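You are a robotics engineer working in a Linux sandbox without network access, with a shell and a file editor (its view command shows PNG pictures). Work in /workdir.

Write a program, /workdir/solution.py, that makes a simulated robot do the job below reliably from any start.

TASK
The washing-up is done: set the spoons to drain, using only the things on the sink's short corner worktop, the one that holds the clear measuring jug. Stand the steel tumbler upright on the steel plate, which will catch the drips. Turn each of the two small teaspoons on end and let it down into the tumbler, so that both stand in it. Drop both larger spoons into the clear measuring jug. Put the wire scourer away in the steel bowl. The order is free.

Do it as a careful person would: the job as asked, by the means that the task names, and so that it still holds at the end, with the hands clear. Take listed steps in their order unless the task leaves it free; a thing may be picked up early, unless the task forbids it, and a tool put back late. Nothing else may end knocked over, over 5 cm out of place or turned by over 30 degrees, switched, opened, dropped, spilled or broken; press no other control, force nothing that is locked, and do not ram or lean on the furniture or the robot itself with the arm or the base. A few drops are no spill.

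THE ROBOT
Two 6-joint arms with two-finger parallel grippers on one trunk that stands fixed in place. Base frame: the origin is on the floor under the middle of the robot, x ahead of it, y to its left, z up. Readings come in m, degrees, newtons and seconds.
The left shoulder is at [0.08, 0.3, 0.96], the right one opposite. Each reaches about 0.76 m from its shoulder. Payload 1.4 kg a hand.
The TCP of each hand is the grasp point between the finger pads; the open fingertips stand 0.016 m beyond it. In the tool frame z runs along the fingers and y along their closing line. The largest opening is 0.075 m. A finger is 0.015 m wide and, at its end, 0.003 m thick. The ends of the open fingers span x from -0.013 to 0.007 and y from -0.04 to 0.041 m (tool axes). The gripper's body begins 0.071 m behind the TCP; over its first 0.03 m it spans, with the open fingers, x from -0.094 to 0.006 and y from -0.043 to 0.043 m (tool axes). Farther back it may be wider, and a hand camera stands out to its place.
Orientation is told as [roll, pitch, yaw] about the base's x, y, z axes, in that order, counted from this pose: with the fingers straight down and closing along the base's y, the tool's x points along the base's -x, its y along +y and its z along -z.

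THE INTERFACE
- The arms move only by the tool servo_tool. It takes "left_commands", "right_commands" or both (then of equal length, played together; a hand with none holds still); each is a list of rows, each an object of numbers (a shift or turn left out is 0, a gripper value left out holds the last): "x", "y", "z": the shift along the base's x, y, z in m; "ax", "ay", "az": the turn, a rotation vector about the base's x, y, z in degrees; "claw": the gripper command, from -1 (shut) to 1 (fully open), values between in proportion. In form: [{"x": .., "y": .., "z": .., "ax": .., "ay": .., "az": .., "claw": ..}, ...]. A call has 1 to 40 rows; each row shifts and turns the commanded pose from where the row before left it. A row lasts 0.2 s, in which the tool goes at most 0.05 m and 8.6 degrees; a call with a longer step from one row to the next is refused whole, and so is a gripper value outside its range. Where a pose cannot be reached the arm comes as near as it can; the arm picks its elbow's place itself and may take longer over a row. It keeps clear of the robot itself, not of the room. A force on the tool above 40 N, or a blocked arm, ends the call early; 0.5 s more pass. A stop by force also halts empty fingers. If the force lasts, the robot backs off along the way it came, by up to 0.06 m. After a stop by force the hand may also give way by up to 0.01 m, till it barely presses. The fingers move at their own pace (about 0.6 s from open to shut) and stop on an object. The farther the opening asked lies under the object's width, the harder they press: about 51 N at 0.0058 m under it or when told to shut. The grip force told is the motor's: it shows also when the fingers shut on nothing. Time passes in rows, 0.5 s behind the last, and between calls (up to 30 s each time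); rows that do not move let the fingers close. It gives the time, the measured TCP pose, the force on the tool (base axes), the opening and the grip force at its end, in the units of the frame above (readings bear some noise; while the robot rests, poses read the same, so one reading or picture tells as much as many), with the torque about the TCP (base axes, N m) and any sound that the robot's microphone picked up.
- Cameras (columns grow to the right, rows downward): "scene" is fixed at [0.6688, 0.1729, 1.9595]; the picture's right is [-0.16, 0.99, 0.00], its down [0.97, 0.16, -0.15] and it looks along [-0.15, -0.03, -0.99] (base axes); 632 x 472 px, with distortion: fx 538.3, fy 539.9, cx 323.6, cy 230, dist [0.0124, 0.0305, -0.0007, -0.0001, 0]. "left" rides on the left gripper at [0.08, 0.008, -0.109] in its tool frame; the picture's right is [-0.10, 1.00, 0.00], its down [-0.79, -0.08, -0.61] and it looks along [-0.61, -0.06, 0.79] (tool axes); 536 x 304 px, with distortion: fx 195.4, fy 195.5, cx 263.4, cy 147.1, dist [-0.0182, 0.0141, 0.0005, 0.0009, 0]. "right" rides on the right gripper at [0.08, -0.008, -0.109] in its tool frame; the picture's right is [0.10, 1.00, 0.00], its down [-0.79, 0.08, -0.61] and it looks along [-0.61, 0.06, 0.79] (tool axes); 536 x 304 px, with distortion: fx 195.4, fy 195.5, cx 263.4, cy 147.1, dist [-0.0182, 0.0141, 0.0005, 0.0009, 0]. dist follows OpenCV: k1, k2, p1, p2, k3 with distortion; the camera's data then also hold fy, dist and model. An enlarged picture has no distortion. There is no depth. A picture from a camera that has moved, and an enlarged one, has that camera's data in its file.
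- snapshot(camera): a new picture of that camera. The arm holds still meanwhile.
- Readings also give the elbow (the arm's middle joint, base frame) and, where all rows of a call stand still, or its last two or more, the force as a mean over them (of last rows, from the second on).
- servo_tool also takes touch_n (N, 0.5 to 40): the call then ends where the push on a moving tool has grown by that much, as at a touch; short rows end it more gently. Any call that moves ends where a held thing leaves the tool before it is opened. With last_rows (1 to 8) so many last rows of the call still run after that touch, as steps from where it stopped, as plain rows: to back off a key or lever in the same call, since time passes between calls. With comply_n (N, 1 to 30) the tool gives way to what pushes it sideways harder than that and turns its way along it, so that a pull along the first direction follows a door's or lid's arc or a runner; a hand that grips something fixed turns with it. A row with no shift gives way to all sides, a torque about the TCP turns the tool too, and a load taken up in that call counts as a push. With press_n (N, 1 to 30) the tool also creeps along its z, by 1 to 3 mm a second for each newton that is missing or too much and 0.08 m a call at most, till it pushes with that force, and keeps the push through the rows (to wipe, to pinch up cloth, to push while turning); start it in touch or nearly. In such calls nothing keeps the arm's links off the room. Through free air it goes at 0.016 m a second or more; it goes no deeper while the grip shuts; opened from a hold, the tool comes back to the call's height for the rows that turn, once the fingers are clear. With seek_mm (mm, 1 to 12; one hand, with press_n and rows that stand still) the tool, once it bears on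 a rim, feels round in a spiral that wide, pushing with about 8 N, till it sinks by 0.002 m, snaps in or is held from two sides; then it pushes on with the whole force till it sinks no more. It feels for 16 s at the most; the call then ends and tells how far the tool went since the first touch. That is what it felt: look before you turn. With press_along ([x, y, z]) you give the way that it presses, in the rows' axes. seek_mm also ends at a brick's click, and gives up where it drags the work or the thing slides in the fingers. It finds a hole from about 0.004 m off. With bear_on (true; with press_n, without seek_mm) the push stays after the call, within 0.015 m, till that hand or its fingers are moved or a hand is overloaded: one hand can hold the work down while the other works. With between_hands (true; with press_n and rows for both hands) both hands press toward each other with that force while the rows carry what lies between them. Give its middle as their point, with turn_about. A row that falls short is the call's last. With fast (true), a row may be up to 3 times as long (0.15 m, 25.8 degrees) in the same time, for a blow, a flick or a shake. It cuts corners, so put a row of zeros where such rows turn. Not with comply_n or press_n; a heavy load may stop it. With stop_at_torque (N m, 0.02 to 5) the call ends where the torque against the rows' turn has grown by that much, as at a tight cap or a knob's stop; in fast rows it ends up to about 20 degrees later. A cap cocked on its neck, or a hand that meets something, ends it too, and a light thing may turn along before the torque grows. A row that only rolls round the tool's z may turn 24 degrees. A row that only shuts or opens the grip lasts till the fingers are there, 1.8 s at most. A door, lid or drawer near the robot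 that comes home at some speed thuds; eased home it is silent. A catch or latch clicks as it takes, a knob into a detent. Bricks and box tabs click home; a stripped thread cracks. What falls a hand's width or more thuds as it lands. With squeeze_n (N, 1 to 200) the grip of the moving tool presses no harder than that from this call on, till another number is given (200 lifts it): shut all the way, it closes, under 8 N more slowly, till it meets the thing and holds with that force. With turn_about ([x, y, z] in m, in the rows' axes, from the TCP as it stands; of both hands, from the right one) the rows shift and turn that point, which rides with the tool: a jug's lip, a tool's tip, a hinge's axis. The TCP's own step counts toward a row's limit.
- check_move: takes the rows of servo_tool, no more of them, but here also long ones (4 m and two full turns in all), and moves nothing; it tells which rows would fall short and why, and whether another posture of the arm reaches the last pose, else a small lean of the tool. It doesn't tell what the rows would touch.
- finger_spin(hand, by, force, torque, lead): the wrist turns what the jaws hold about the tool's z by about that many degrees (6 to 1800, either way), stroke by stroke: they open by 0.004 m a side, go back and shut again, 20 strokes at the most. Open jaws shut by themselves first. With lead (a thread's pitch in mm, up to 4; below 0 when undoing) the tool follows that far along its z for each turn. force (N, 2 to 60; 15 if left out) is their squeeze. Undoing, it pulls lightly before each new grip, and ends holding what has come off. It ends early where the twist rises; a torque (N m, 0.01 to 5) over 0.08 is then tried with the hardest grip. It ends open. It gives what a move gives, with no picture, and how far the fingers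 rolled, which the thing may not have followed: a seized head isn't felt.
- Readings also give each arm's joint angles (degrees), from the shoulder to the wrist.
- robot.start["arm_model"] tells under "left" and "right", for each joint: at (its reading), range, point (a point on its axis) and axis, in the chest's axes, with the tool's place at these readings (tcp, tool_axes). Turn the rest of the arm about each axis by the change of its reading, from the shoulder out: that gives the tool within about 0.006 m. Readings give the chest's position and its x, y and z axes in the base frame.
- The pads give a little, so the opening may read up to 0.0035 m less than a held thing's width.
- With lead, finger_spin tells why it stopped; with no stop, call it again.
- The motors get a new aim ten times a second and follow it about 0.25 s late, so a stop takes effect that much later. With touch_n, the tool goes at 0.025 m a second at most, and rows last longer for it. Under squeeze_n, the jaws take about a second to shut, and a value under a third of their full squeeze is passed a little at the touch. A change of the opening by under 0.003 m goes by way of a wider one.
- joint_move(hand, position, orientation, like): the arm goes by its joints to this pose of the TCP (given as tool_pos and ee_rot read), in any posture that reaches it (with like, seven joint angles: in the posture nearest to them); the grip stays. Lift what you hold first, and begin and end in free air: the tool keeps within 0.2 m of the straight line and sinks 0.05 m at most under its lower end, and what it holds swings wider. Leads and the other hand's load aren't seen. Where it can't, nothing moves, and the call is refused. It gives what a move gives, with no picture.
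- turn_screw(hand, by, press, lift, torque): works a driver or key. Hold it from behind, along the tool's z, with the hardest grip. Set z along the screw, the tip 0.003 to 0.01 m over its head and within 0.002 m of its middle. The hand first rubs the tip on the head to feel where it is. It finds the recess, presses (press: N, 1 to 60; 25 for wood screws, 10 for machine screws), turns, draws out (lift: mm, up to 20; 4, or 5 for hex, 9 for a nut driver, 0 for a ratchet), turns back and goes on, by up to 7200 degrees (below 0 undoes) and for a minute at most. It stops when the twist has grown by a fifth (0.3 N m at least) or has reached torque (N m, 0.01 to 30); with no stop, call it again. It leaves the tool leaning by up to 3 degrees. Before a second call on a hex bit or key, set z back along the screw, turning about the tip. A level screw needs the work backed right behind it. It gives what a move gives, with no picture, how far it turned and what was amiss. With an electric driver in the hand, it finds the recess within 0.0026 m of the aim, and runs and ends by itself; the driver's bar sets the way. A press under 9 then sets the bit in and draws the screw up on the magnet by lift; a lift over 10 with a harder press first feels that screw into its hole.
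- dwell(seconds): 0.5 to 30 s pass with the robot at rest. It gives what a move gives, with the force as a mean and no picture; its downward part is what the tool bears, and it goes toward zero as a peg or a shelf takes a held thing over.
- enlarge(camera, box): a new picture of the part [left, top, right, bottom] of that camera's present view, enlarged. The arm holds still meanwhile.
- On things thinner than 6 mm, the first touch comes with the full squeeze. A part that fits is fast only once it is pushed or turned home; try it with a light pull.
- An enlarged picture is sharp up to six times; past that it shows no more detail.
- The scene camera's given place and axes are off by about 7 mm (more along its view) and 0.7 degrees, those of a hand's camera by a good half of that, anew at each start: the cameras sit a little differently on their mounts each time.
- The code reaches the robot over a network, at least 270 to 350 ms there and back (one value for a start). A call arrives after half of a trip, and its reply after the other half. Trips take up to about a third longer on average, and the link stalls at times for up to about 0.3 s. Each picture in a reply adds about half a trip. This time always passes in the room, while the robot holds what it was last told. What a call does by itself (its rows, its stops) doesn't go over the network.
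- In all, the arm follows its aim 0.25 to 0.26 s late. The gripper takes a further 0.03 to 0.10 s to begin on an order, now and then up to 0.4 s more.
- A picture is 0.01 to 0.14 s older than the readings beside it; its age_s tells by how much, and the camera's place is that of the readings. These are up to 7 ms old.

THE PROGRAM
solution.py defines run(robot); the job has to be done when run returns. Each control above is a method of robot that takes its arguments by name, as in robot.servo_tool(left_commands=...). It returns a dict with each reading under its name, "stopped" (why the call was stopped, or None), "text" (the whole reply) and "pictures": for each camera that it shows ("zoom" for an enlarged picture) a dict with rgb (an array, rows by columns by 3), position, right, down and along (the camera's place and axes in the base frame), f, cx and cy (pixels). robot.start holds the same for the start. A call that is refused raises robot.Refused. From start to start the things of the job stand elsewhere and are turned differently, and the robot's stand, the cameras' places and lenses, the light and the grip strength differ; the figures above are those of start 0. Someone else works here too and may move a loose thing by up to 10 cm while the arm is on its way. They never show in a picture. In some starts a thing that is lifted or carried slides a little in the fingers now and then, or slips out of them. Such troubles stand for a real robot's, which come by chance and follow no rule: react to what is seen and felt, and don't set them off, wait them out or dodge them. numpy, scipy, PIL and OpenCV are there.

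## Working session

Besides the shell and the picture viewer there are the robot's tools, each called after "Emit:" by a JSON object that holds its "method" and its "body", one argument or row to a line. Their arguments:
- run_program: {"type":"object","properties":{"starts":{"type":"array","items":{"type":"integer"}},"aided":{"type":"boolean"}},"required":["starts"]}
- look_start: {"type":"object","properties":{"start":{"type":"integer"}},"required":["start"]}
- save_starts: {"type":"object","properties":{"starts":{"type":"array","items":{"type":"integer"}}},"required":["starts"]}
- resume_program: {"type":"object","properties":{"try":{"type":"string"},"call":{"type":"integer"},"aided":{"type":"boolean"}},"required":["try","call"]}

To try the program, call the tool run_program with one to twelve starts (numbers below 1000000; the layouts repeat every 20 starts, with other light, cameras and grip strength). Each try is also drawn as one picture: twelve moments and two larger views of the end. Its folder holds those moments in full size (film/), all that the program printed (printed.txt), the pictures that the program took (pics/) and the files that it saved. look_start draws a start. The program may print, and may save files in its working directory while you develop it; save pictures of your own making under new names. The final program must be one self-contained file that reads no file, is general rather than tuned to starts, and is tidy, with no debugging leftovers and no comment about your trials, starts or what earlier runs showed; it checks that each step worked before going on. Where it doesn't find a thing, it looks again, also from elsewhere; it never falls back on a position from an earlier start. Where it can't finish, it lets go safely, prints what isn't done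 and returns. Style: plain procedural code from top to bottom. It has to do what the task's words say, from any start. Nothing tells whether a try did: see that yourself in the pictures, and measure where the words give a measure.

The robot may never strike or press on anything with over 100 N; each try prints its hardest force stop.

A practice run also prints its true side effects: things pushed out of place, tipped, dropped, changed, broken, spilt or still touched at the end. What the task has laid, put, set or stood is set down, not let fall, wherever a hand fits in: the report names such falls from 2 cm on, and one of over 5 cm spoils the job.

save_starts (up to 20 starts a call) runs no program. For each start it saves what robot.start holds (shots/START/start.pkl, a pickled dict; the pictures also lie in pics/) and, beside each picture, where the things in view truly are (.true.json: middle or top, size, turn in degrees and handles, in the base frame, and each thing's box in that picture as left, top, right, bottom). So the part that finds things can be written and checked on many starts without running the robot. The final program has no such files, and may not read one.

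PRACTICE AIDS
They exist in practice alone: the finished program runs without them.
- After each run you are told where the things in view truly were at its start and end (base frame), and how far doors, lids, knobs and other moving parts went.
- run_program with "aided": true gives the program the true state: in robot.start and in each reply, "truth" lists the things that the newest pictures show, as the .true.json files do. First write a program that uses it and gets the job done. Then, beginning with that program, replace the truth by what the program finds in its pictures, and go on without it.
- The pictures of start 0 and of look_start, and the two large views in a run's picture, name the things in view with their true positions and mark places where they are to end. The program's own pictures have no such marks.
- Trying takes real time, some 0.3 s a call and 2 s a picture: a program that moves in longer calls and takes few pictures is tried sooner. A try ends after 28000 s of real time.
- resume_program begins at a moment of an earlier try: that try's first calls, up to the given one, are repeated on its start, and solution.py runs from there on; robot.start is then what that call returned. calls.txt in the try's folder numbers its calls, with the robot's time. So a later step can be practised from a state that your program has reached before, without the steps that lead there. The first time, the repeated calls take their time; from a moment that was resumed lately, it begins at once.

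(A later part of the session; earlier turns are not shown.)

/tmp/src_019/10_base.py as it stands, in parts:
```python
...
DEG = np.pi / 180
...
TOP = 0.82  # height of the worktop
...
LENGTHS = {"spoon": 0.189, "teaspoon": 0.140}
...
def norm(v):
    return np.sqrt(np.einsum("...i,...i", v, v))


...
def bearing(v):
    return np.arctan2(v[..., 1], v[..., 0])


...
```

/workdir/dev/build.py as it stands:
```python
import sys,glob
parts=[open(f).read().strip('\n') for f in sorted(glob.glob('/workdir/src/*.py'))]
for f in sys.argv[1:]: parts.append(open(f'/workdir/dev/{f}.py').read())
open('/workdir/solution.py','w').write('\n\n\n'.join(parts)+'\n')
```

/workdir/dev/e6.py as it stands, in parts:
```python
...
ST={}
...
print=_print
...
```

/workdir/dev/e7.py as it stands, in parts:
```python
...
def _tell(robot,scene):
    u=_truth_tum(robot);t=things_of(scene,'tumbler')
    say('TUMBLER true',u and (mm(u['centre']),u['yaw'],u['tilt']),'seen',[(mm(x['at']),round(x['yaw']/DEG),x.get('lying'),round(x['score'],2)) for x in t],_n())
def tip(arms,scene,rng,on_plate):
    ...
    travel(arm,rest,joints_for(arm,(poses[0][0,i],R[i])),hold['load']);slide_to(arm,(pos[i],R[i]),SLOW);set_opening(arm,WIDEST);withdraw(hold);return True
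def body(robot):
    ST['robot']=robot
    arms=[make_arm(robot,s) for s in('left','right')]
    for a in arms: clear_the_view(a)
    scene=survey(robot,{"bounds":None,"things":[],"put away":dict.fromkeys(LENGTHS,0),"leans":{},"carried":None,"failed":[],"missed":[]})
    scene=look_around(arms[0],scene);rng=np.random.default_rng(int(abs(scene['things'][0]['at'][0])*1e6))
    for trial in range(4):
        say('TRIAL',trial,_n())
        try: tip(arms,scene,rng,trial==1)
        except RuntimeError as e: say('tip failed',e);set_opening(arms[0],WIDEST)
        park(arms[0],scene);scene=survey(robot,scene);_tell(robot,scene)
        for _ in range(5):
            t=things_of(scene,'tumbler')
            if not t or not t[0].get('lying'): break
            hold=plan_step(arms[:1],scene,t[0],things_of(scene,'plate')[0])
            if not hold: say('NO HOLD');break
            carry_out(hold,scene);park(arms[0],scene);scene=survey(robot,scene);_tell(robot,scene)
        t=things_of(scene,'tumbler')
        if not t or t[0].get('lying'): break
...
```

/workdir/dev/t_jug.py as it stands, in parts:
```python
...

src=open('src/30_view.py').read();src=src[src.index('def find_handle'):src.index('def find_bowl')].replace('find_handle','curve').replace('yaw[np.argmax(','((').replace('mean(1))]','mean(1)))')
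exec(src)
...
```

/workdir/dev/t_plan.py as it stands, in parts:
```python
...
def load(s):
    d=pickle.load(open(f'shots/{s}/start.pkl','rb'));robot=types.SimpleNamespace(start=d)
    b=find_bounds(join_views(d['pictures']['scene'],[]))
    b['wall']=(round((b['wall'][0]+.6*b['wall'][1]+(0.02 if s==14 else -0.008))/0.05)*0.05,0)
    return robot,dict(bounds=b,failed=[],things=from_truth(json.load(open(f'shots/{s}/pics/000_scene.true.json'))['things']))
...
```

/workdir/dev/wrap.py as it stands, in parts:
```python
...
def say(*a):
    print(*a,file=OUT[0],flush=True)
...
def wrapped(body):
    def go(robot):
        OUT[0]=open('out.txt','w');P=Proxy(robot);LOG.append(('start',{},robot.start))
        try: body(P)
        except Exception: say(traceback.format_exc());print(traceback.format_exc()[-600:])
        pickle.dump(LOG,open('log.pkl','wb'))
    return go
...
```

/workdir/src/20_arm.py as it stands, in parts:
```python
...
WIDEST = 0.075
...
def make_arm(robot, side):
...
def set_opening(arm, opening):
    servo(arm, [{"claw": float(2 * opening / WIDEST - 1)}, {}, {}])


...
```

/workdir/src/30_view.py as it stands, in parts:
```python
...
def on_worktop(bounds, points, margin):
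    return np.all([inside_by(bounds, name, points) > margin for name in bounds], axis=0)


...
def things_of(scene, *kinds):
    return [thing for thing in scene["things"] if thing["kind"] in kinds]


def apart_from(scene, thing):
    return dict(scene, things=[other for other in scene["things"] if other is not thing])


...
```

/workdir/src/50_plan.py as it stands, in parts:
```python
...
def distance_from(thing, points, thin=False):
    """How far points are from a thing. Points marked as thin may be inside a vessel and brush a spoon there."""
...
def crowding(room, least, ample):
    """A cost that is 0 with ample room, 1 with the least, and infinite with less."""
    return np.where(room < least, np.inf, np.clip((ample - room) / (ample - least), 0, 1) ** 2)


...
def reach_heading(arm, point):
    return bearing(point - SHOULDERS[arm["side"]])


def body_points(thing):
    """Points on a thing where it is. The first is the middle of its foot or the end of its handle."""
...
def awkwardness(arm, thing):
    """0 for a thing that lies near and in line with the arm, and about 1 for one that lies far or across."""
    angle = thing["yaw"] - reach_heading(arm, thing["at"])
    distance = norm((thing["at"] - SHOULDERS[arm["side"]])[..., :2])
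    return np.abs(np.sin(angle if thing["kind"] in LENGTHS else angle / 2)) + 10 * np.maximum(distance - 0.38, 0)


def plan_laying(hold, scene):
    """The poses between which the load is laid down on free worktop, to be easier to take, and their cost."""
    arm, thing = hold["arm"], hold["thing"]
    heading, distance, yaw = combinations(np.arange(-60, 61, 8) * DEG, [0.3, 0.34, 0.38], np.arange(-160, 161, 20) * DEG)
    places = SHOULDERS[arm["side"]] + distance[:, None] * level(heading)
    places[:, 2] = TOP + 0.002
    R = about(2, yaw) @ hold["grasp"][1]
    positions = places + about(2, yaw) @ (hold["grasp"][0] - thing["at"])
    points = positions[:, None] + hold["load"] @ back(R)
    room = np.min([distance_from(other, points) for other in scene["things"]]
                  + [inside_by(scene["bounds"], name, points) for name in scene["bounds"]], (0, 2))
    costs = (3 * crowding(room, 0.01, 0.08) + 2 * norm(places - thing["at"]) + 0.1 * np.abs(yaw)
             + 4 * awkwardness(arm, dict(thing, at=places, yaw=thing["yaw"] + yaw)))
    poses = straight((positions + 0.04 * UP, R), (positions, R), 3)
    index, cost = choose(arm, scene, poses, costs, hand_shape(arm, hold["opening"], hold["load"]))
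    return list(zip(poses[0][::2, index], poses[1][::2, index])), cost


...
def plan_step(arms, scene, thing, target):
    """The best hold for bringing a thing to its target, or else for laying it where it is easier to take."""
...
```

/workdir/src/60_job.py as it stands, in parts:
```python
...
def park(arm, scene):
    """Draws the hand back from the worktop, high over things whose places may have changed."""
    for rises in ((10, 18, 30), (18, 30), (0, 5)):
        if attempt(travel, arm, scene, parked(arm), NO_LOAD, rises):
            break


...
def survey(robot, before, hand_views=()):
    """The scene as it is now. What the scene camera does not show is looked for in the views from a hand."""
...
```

View /workdir/view/a.png

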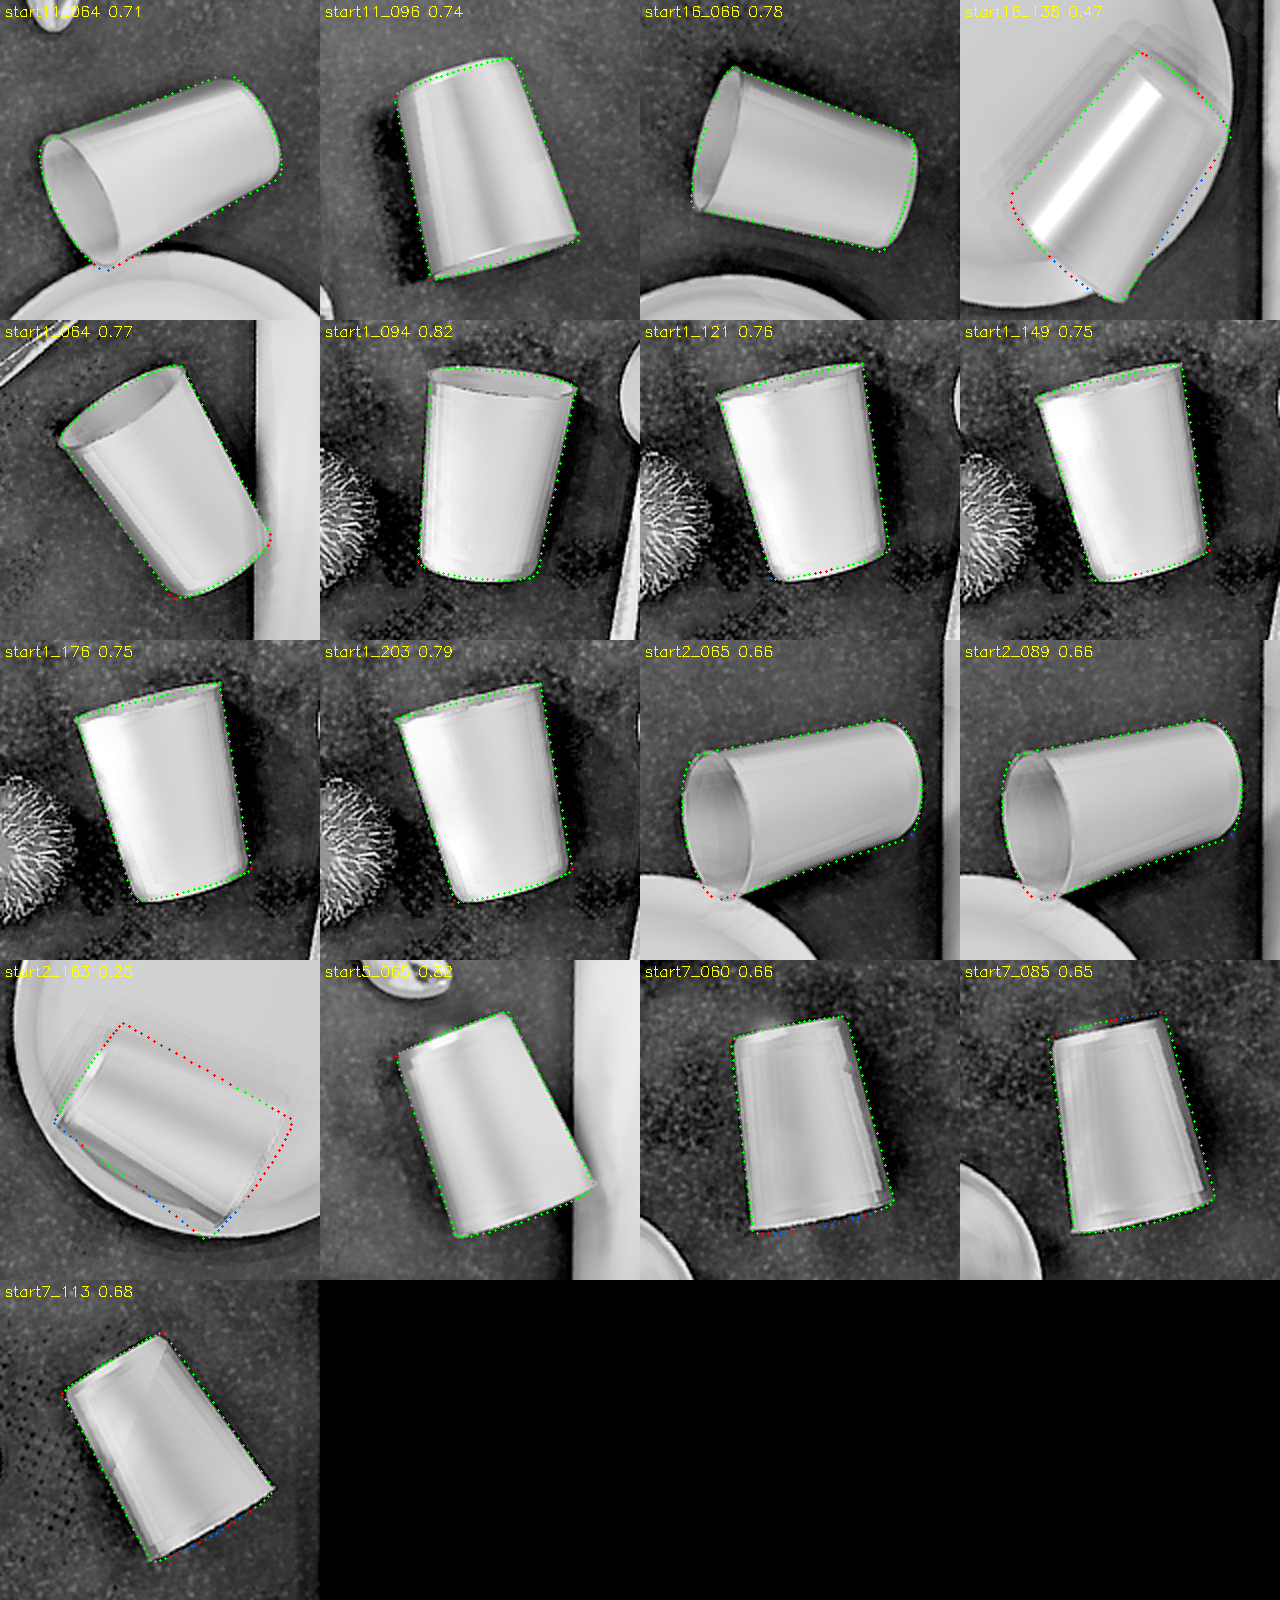

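```bash
cd /workdir; export OMP_NUM_THREADS=1 OPENBLAS_NUM_THREADS=1; python3 - <<'E'
def sub(f,a,b):
    s=open(f).read();assert s.count(a)==1,(f,a,s.count(a));open(f,'w').write(s.replace(a,b))
V,P,J='src/30_view.py','src/50_plan.py','src/60_job.py'
sub(P,'''    """0 for a thing that lies near and in line with the arm, and about 1 for one that lies far or across."""''','''    """0 for a spoon that lies near and in line with the arm or a tumbler across it, and about 1 otherwise."""''')
sub(P,'''np.abs(np.sin(angle if thing["kind"] in LENGTHS else angle / 2))''','''np.abs(np.sin(angle) if thing["kind"] in LENGTHS else np.cos(angle))''')
sub(P,'''    costs = (3 * crowding(room, 0.01, 0.08) + 2 * norm(places - thing["at"]) + 0.1 * np.abs(yaw)
             + 4 * awkwardness(arm, dict(thing, at=places, yaw=thing["yaw"] + yaw)))
''','''    awkward = awkwardness(arm, dict(thing, at=places, yaw=thing["yaw"] + yaw))
    costs = 3 * crowding(room, 0.01, 0.08) + 2 * norm(places - thing["at"]) + 0.1 * np.abs(yaw) + 4 * awkward
    costs[awkward > awkwardness(arm, thing) - 0.15] = np.inf
''')
E
cat > dev/t_ly4.py <<'E'
exec(open('dev/t_plan.py').read().split("if __name__")[0])
rng=np.random.default_rng(int(sys.argv[1]))
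for s in map(int,sys.argv[2:]):
  for rep in range(2):
    robot,scene=load(s);arm=make_arm(robot,'left');arm['errors'][3]=2*DEG
    t=things_of(scene,'tumbler')[0];plate=things_of(scene,'plate')[0];rest=apart_from(scene,t);at0=t['at'].copy();t['lying']=True
    while True:
        t['at']=at0+np.r_[rng.uniform(-0.13,0.13,2),0];t['yaw']=rng.uniform(0,2*np.pi);p=body_points(t)
        if min(distance_from(o,p).min() for o in rest['things'])>0.002 and on_worktop(scene['bounds'],p,0.0).all(): break
    o=[];t0=time.time()
    for step in range(5):
        h=plan_step([arm],scene,t,plate)
        o.append(f"[{t['at'][0]:.2f} {t['at'][1]:.2f} a{((t['yaw']-reach_heading(arm,t['at']))/DEG+180)%360-180:.0f}] "+(f"{h['total']:.1f} b{h['pitch']/DEG:.0f} e{h['end']}"+('' if h['target'] else ' R') if h else 'NONE'))
        if not h or h['target']: break
        (e,end),c=plan_laying(h,rest);T=end[1]@h['grasp'][1].T;t['at']=end[0]+T@(t['at']-h['grasp'][0]);t['at'][2]=TOP;t['yaw']+=bearing(T[:,0])
    print(s,' | '.join(o),'%.0fs'%(time.time()-t0),flush=True)
E
(python3 dev/t_ly4.py 1 0 1 2 3 4 5 6 7 8 9 > /tmp/a0.txt 2>&1 &); python3 dev/t_ly4.py 2 10 11 12 13 14 15 16 17 18 19 > /tmp/a1.txt 2>&1; sleep 15; cat /tmp/a[01].txt
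```

```text
0 [0.42 0.45 a171] 14.5 b-26 e1 R | [0.38 0.42 a-106] 0.1 b34 e-1 1s
0 [0.53 0.29 a146] 10.6 b-26 e1 R | [0.39 0.37 a-87] 3.8 b24 e-1 1s
1 [0.40 0.49 a-37] 13.5 b14 e-1 R | [0.37 0.08 a-111] 2.3 b34 e-1 2s
1 [0.48 0.44 a-75] 0.8 b24 e-1 1s
2 [0.43 0.39 a-102] 0.8 b24 e-1 0s
2 [0.49 0.43 a139] 9.5 b4 e1 R | [0.43 0.38 a83] NONE 1s
3 [0.54 0.49 a71] 11.9 b-26 e-1 R | [0.40 0.48 a64] NONE 1s
3 [0.47 0.46 a114] 2.4 b24 e-1 1s
4 [0.41 0.43 a112] NONE 0s
4 [0.40 0.40 a-169] 8.7 b-26 e1 R | [0.38 0.42 a-92] 0.2 b24 e-1 1s
5 [0.47 0.48 a4] 9.5 b-26 e-1 R | [0.43 0.38 a76] NONE 1s
5 [0.42 0.41 a31] 8.1 b-16 e-1 R | [0.43 0.38 a96] 9.2 b24 e-1 1s
6 [0.63 0.44 a93] 10.2 b24 e1 R | [0.40 0.28 a90] 0.5 b24 e-1 1s
6 [0.60 0.36 a-103] 0.8 b24 e-1 0s
7 [0.43 0.44 a-30] 9.2 b-26 e-1 R | [0.36 0.46 a83] NONE 1s
7 [0.41 0.46 a51] 8.9 b-26 e-1 R | [0.36 0.46 a87] NONE 1s
8 [0.47 0.29 a110] 2.4 b24 e-1 1s
8 [0.49 0.36 a-62] 11.6 b24 e1 R | [0.39 0.37 a74] NONE 1s
9 [0.51 0.50 a-14] 12.7 b-6 e-1 R | [0.43 0.38 a-82] 3.3 b34 e-1 1s
9 [0.64 0.49 a-162] NONE 0s
10 [0.42 0.43 a34] 11.3 b-26 e-1 R | [0.38 0.42 a74] NONE 1s
10 [0.39 0.44 a-73] 0.7 b24 e-1 0s
11 [0.59 0.46 a-127] 10.5 b-26 e1 R | [0.40 0.48 a-99] 0.1 b24 e-1 0s
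11 [0.46 0.46 a56] 9.4 b-26 e-1 R | [0.42 0.43 a78] NONE 0s
12 [0.39 0.40 a158] 8.0 b-16 e1 R | [0.36 0.46 a-92] 0.4 b24 e-1 1s
12 [0.37 0.36 a-8] 9.4 b4 e-1 R | [0.42 0.43 a84] NONE 1s
13 [0.48 0.42 a38] 7.3 b-16 e-1 R | [0.40 0.48 a85] NONE 1s
13 [0.51 0.49 a-56] 1.4 b24 e-1 1s
14 [0.52 0.40 a63] 8.8 b-26 e-1 R | [0.36 0.46 a87] NONE 2s
14 [0.37 0.50 a-103] 1.8 b24 e-1 0s
15 [0.53 0.42 a-57] 6.7 b-26 e-1 R | [0.40 0.48 a90] NONE 1s
15 [0.42 0.48 a11] 6.3 b-26 e-1 R | [0.40 0.48 a90] NONE 1s
16 [0.45 0.39 a-139] 14.6 b-16 e1 R | [0.42 0.43 a134] NONE 1s
16 [0.52 0.44 a-49] 12.2 b-6 e-1 R | [0.42 0.43 a-51] 0.9 b24 e-1 1s
17 [0.63 0.26 a-72] 10.1 b-6 e-1 R | [0.44 0.33 a-100] 1.2 b24 e-1 2s
17 [0.56 0.32 a25] 9.3 b-16 e-1 R | [0.44 0.33 a-97] 1.1 b24 e-1 1s
18 [0.55 0.31 a-109] 0.8 b24 e-1 0s
18 [0.43 0.43 a-58] 3.5 b24 e-1 1s
19 [0.63 0.47 a-135] 13.6 b-26 e1 R | [0.38 0.42 a-98] 1.9 b24 e-1 0s
19 [0.56 0.45 a-12] 10.0 b-26 e-1 R | [0.38 0.42 a84] NONE 1s
```

```bash
cd /workdir; export OMP_NUM_THREADS=1 OPENBLAS_NUM_THREADS=1; python3 - <<'E'
def sub(f,a,b):
    s=open(f).read();assert s.count(a)==1,(f,a,s.count(a));open(f,'w').write(s.replace(a,b))
V,P,J='src/30_view.py','src/50_plan.py','src/60_job.py'
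sub(P,'''    """0 for a spoon that lies near and in line with the arm or a tumbler across it, and about 1 otherwise."""''','''    """0 for a thing that lies near and well: a spoon in line with the arm, the tumbler with its foot to the wall."""''')
sub(P,'''    return np.abs(np.sin(angle) if thing["kind"] in LENGTHS else np.cos(angle)) + 10 * np.maximum(distance - 0.38, 0)''','''    askew = np.sin(angle) if thing["kind"] in LENGTHS else 2 * np.sin(angle / 2 + np.pi / 4)
    return np.abs(askew) + 10 * np.maximum(distance - 0.38, 0)''')
E
(python3 dev/t_ly4.py 1 0 1 2 3 4 5 6 7 8 9 > /tmp/a0.txt 2>&1 &); python3 dev/t_ly4.py 2 10 11 12 13 14 15 16 17 18 19 > /tmp/a1.txt 2>&1; sleep 10; cat /tmp/a[01].txt | sed 's/ e-*1//g'
```

```text
0 [0.42 0.45 a171] 14.5 b-26 R | [0.38 0.42 a-106] 0.1 b34 1s
0 [0.53 0.29 a146] 10.6 b-26 R | [0.39 0.37 a-87] 3.8 b24 1s
1 [0.40 0.49 a-37] 13.6 b14 R | [0.37 0.08 a-111] 2.3 b34 1s
1 [0.48 0.44 a-75] 0.8 b24 1s
2 [0.43 0.39 a-102] 0.8 b24 0s
2 [0.49 0.43 a139] 11.2 b-6 R | [0.43 0.38 a-97] 1.6 b24 1s
3 [0.54 0.49 a71] 12.5 b-6 R | [0.40 0.48 a-36] 12.0 b-16 R | [0.40 0.48 a-56] 10.9 b24 3s
3 [0.47 0.46 a114] 2.4 b24 1s
4 [0.41 0.43 a112] 14.5 b14 R | [0.39 0.37 a-160] 9.1 b-26 R | [0.38 0.42 a-108] 0.2 b24 2s
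4 [0.40 0.40 a-169] 8.7 b-26 R | [0.38 0.42 a-92] 0.2 b24 1s
5 [0.47 0.48 a4] 9.7 b-26 R | [0.43 0.38 a-84] 0.8 b24 1s
5 [0.42 0.41 a31] 8.4 b-26 R | [0.43 0.38 a-84] 0.8 b24 1s
6 [0.63 0.44 a93] 17.4 b-26 R | [0.40 0.28 a-10] 8.3 b-26 R | [0.40 0.28 a-90] 0.8 b24 2s
6 [0.60 0.36 a-103] 0.8 b24 0s
7 [0.43 0.44 a-30] 9.6 b4 R | [0.36 0.46 a-97] 0.5 b24 1s
7 [0.41 0.46 a51] 12.3 b-26 R | [0.36 0.46 a-53] 1.0 b24 1s
8 [0.47 0.29 a110] 2.4 b24 1s
8 [0.49 0.36 a-62] 12.1 b24 R | [0.40 0.32 a-78] 3.4 b24 1s
9 [0.51 0.50 a-14] 12.7 b-6 R | [0.43 0.38 a-82] 3.3 b34 1s
9 [0.64 0.49 a-162] NONE 0s
10 [0.42 0.43 a34] 12.3 b-26 R | [0.42 0.43 a-26] 9.9 b14 R | [0.42 0.43 a-86] 0.2 b24 1s
10 [0.39 0.44 a-73] 0.7 b24 0s
11 [0.59 0.46 a-127] 10.5 b-26 R | [0.40 0.48 a-99] 0.1 b24 0s
11 [0.46 0.46 a56] 11.7 b-26 R | [0.42 0.43 a-42] 9.5 b4 R | [0.42 0.43 a-102] 1.9 b24 2s
12 [0.39 0.40 a158] 8.0 b-16 R | [0.36 0.46 a-92] 0.4 b24 1s
12 [0.37 0.36 a-8] 11.8 b4 R | [0.34 0.40 a-96] 0.7 b24 1s
13 [0.48 0.42 a38] 7.5 b-26 R | [0.40 0.48 a-95] 0.1 b24 2s
13 [0.51 0.49 a-56] 1.4 b24 1s
14 [0.52 0.40 a63] 12.0 b4 R | [0.42 0.43 a-105] 5.5 b24 1s
14 [0.37 0.50 a-103] 1.8 b24 0s
15 [0.53 0.42 a-57] 7.3 b-16 R | [0.36 0.46 a-90] 0.2 b24 1s
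15 [0.42 0.48 a11] 6.4 b-6 R | [0.40 0.48 a-90] 0.2 b24 1s
16 [0.45 0.39 a-139] NONE 1s
16 [0.52 0.44 a-49] 12.3 b-6 R | [0.42 0.43 a-51] 0.9 b24 1s
17 [0.63 0.26 a-72] 10.1 b-6 R | [0.44 0.33 a-100] 1.2 b24 2s
17 [0.56 0.32 a25] 9.3 b-16 R | [0.44 0.33 a-97] 1.1 b24 1s
18 [0.55 0.31 a-109] 0.8 b24 0s
18 [0.43 0.43 a-58] 3.5 b24 1s
19 [0.63 0.47 a-135] 13.6 b-26 R | [0.38 0.42 a-98] 1.9 b24 1s
19 [0.56 0.45 a-12] 10.1 b-26 R | [0.39 0.37 a-68] 1.4 b24 1s
```

```bash
cd /workdir; python3 - <<'E'
s=open('dev/e7.py').read();s=s[:s.index('def body(robot):')]
s+='''_nh=next_hold
def next_hold(arms,scene):
    if not ST.get('tipped'):
        rng=np.random.default_rng(int(abs(scene['things'][0]['at'][0])*1e6))
        for _ in range(2):
            try: ST['tipped']=tip(arms,scene,rng,False)
            except RuntimeError as e: say('tip failed',e);set_opening(arms[0],WIDEST)
            park(arms[0],scene);scene.update(survey(ST['robot'],scene))
            if ST.get('tipped'): break
        ST['tipped']=True
    _tell(ST['robot'],scene)
    return _nh(arms,scene)
run=wrapped(body)
'''
open('dev/e8.py','w').write(s)
E
python3 dev/build.py wrap e6 e8; python3 -c "import solution"
```

```text
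(no output)
```

Emit:
{"method": "run_program", "body": {
  "starts": [1,5,7,11,18],
  "aided": true
}}

```text
start 1: the program ran to its end; ended at 750 s after 391 calls; force stops 0; side effects: none; picture: runs/024_start1/film.png
truly, at the start (base frame, m): steel tumbler middle [0.459, 0.498, 0.866], turned 44.0 degrees; steel dinner plate middle [0.74, 0.415, 0.83], turned 8.0 degrees; teaspoon middle [0.339, 0.461, 0.827], turned 130.0 degrees; tumbler top [0.459, 0.498, 0.824], turned 44.0 degrees; teaspoon middle [0.386, 0.357, 0.827], turned -8.0 degrees; spoon middle [0.411, 0.258, 0.829], turned -2.0 degrees; measuring jug middle [0.63, 0.173, 0.892], turned -175.0 degrees; spoon middle [0.387, 0.154, 0.829], turned 171.0 degrees; steel scourer middle [0.39, -0.011, 0.837], turned -66.0 degrees; used steel bowl middle [0.569, 0.0, 0.845], turned 102.0 degrees; sink unit cupboard door middle [0.324, 0.268, 0.47], turned to 0.0 degrees (shut 0.0, open 94.0); plug middle [0.819, -0.263, 0.836], turned -90.0 degrees; tap lever middle [0.825, -0.42, 0.892], turned to 0.0 degrees (shut 0.0, open 40.0)
truly, at the end (base frame, m): steel tumbler middle [0.727, 0.412, 0.87], turned -38.0 degrees; steel dinner plate middle [0.74, 0.415, 0.83], turned 8.0 degrees; teaspoon middle [0.744, 0.409, 0.892], turned 174.0 degrees; tumbler top [0.727, 0.412, 0.828], turned -38.0 degrees; teaspoon middle [0.747, 0.422, 0.894], turned -4.0 degrees; spoon middle [0.649, 0.167, 0.905], turned -15.0 degrees; measuring jug middle [0.631, 0.173, 0.892], turned -175.0 degrees; spoon middle [0.672, 0.174, 0.908], turned 177.0 degrees; steel scourer middle [0.578, -0.004, 0.841], turned -51.0 degrees; used steel bowl middle [0.569, 0.0, 0.845], turned 102.0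 degrees
truly, parts that move: sink unit cupboard door turns from 0 (shut) to 94 (open) degrees: 0 at the start, 0 to 0 on the way, 0 at the end; tap lever turns from 0 (shut) to 40 (open) degrees: 0 at the start, 0 to 0 on the way, 0 at the end
put: the tumbler no longer shows where it was
The job is done.

start 5: the program ran to its end; ended at 699 s after 343 calls; force stops 0; side effects: none; picture: runs/024_start5/film.png
truly, at the start (base frame, m): steel tumbler middle [0.419, 0.483, 0.866], turned -106.0 degrees; steel dinner plate middle [0.608, 0.414, 0.83], turned 13.0 degrees; teaspoon middle [0.326, 0.418, 0.827], turned 72.0 degrees; tumbler top [0.419, 0.483, 0.824], turned -106.0 degrees; teaspoon middle [0.373, 0.288, 0.827], turned -5.0 degrees; spoon middle [0.47, 0.175, 0.829], turned -164.0 degrees; measuring jug middle [0.748, 0.197, 0.892], turned 12.0 degrees; spoon middle [0.368, 0.087, 0.829], turned 3.0 degrees; steel scourer middle [0.497, -0.048, 0.837], turned 75.0 degrees; used steel bowl middle [0.663, -0.017, 0.845], turned 35.0 degrees; tap spout middle [0.747, -0.36, 1.092], turned to 0.0 degrees (shut 0.0, open 60.0); tap lever middle [0.825, -0.42, 0.892], turned to 0.0 degrees (shut 0.0, open 40.0)
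truly, at the end (base frame, m): steel tumbler middle [0.61, 0.414, 0.87], turned -126.0 degrees; steel dinner plate middle [0.608, 0.414, 0.83], turned 13.0 degrees; teaspoon middle [0.616, 0.417, 0.891], turned 3.0 degrees; tumbler top [0.61, 0.414, 0.828], turned -126.0 degrees; teaspoon middle [0.627, 0.422, 0.895], turned 1.0 degrees; spoon middle [0.755, 0.19, 0.909], turned 173.0 degrees; measuring jug middle [0.748, 0.197, 0.892], turned 12.0 degrees; spoon middle [0.74, 0.194, 0.905], turned -40.0 degrees; steel scourer middle [0.675, -0.007, 0.845], turned 70.0 degrees; used steel bowl middle [0.663, -0.017, 0.845], turned 35.0 degrees
truly, parts that move: tap spout turns from 0 (shut) to 60 (open) degrees: 0 at the start, 0 to 0 on the way, 0 at the end; tap lever turns from 0 (shut) to 40 (open) degrees: 0 at the start, 0 to 0 on the way, 0 at the end
The job is done.

start 7: the program ran to its end; ended at 753 s after 358 calls; force stops 0; side effects: none; picture: runs/024_start7/film.png
truly, at the start (base frame, m): steel tumbler middle [0.346, 0.47, 0.866], turned 42.0 degrees; steel dinner plate middle [0.626, 0.425, 0.83], turned -2.0 degrees; teaspoon middle [0.346, 0.373, 0.827], turned -4.0 degrees; tumbler top [0.346, 0.47, 0.824], turned 42.0 degrees; teaspoon middle [0.4, 0.28, 0.827], turned 0.0 degrees; spoon middle [0.428, 0.23, 0.829], turned 0.0 degrees; measuring jug middle [0.797, 0.186, 0.892], turned 16.0 degrees; spoon middle [0.352, 0.119, 0.829], turned 36.0 degrees; steel scourer middle [0.397, -0.01, 0.837], turned 5.0 degrees; used steel bowl middle [0.629, 0.0, 0.845], turned -104.0 degrees; tap spout middle [0.747, -0.36, 1.092], turned to 0.0 degrees (shut 0.0, open 60.0); tap lever middle [0.825, -0.42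, 0.892], turned to 0.0 degrees (shut 0.0, open 40.0)
truly, at the end (base frame, m): steel tumbler middle [0.622, 0.423, 0.87], turned 30.0 degrees; steel dinner plate middle [0.626, 0.425, 0.83], turned -2.0 degrees; teaspoon middle [0.632, 0.424, 0.89], turned 20.0 degrees; tumbler top [0.622, 0.423, 0.828], turned 30.0 degrees; teaspoon middle [0.627, 0.427, 0.892], turned 11.0 degrees; spoon middle [0.787, 0.181, 0.904], turned -10.0 degrees; measuring jug middle [0.797, 0.186, 0.892], turned 16.0 degrees; spoon middle [0.791, 0.194, 0.908], turned -26.0 degrees; steel scourer middle [0.634, 0.002, 0.841], turned 30.0 degrees; used steel bowl middle [0.628, 0.002, 0.845], turned -103.0 degrees
truly, parts that move: tap spout turns from 0 (shut) to 60 (open) degrees: 0 at the start, 0 to 0 on the way, 0 at the end; tap lever turns from 0 (shut) to 40 (open) degrees: 0 at the start, 0 to 0 on the way, 0 at the end
put: the tumbler no longer shows where it was
take: the teaspoon no longer shows where it was
The job is done.

start 11: the program ran to its end; ended at 749 s after 360 calls; force stops 0; side effects: none; picture: runs/024_start11/film.png
truly, at the start (base frame, m): steel tumbler middle [0.506, 0.458, 0.866], turned -57.0 degrees; steel dinner plate middle [0.735, 0.412, 0.83], turned 20.0 degrees; teaspoon middle [0.45, 0.36, 0.827], turned 0.0 degrees; tumbler top [0.506, 0.458, 0.824], turned -57.0 degrees; teaspoon middle [0.469, 0.297, 0.827], turned 11.0 degrees; spoon middle [0.458, 0.196, 0.829], turned 159.0 degrees; measuring jug middle [0.699, 0.19, 0.892], turned 5.0 degrees; spoon middle [0.4, 0.076, 0.829], turned -179.0 degrees; steel scourer middle [0.477, -0.043, 0.837], turned -47.0 degrees; used steel bowl middle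 [0.696, 0.0, 0.845], turned -41.0 degrees; sink unit cupboard door middle [0.374, 0.268, 0.47], turned to 0.0 degrees (shut 0.0, open 94.0)
truly, at the end (base frame, m): steel tumbler middle [0.764, 0.416, 0.87], turned -101.0 degrees; steel dinner plate middle [0.755, 0.422, 0.83], turned 13.0 degrees; teaspoon middle [0.771, 0.417, 0.891], turned 9.0 degrees; tumbler top [0.764, 0.416, 0.828], turned -101.0 degrees; teaspoon middle [0.785, 0.42, 0.893], turned 6.0 degrees; spoon middle [0.707, 0.182, 0.91], turned 167.0 degrees; measuring jug middle [0.699, 0.19, 0.892], turned 5.0 degrees; spoon middle [0.691, 0.182, 0.904], turned 153.0 degrees; steel scourer middle [0.702, 0.004, 0.841], turned -62.0 degrees; used steel bowl middle [0.695, 0.0, 0.845], turned -40.0 degrees
truly, parts that move: sink unit cupboard door turns from 0 (shut) to 94 (open) degrees: 0 at the start, 0 to 0 on the way, 0 at the end; tap spout turns from 0 (shut) to 60 (open) degrees: 0 at the start, 0 to 0 on the way, 0 at the end
put: the load can't be put down as it is held
take: the scourer no longer shows where it was
The job is done.

start 18: the program ran to its end; ended at 395 s after 196 calls; force stops 0; side effects: tumbler tipped; picture: runs/024_start18/film.png
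truly, at the start (base frame, m): steel tumbler middle [0.491, 0.43, 0.866], turned -171.0 degrees; steel dinner plate middle [0.721, 0.387, 0.83], turned -145.0 degrees; teaspoon middle [0.462, 0.314, 0.827], turned -159.0 degrees; tumbler top [0.491, 0.43, 0.824], turned -171.0 degrees; teaspoon middle [0.45, 0.23, 0.827], turned 0.0 degrees; spoon middle [0.478, 0.18, 0.829], turned 0.0 degrees; measuring jug middle [0.805, 0.123, 0.892], turned -111.0 degrees; spoon middle [0.42, 0.004, 0.829], turned 1.0 degrees; steel scourer middle [0.445, -0.088, 0.837], turned 56.0 degrees; used steel bowl middle [0.617, -0.05, 0.845], turned -116.0 degrees; sink unit cupboard door middle [0.374, 0.218, 0.47], turned to 0.0 degrees (shut 0.0, open 94.0)
truly, at the end (base frame, m): steel tumbler middle [0.69, 0.172, 0.851], turned 122.0 degrees; steel dinner plate middle [0.721, 0.387, 0.83], turned -145.0 degrees; teaspoon middle [0.462, 0.314, 0.827], turned -159.0 degrees; tumbler top [0.656, 0.148, 0.848], turned 122.0 degrees; teaspoon middle [0.45, 0.23, 0.827], turned 0.0 degrees; spoon middle [0.428, 0.37, 0.829], turned 20.0 degrees; measuring jug middle [0.805, 0.123, 0.892], turned -111.0 degrees; spoon middle [0.413, 0.161, 0.829], turned -43.0 degrees; steel scourer middle [0.625, -0.045, 0.841], turned 48.0 degrees; used steel bowl middle [0.617, -0.05, 0.845], turned -116.0 degrees
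truly, parts that move: sink unit cupboard door turns from 0 (shut) to 94 (open) degrees: 0 at the start, 0 to 0 on the way, 0 at the end; tap spout turns from 0 (shut) to 60 (open) degrees: 0 at the start, 0 to 0 on the way, 0 at the end
take: the spoon no longer shows where it was
Not done: the tumbler has not been brought to the plate.
Not done: the spoon has not been brought to the jug.
Not done: the spoon has not been brought to the jug.
Not done: the teaspoon has not been brought to the tumbler.
Not done: the teaspoon has not been brought to the tumbler.
```

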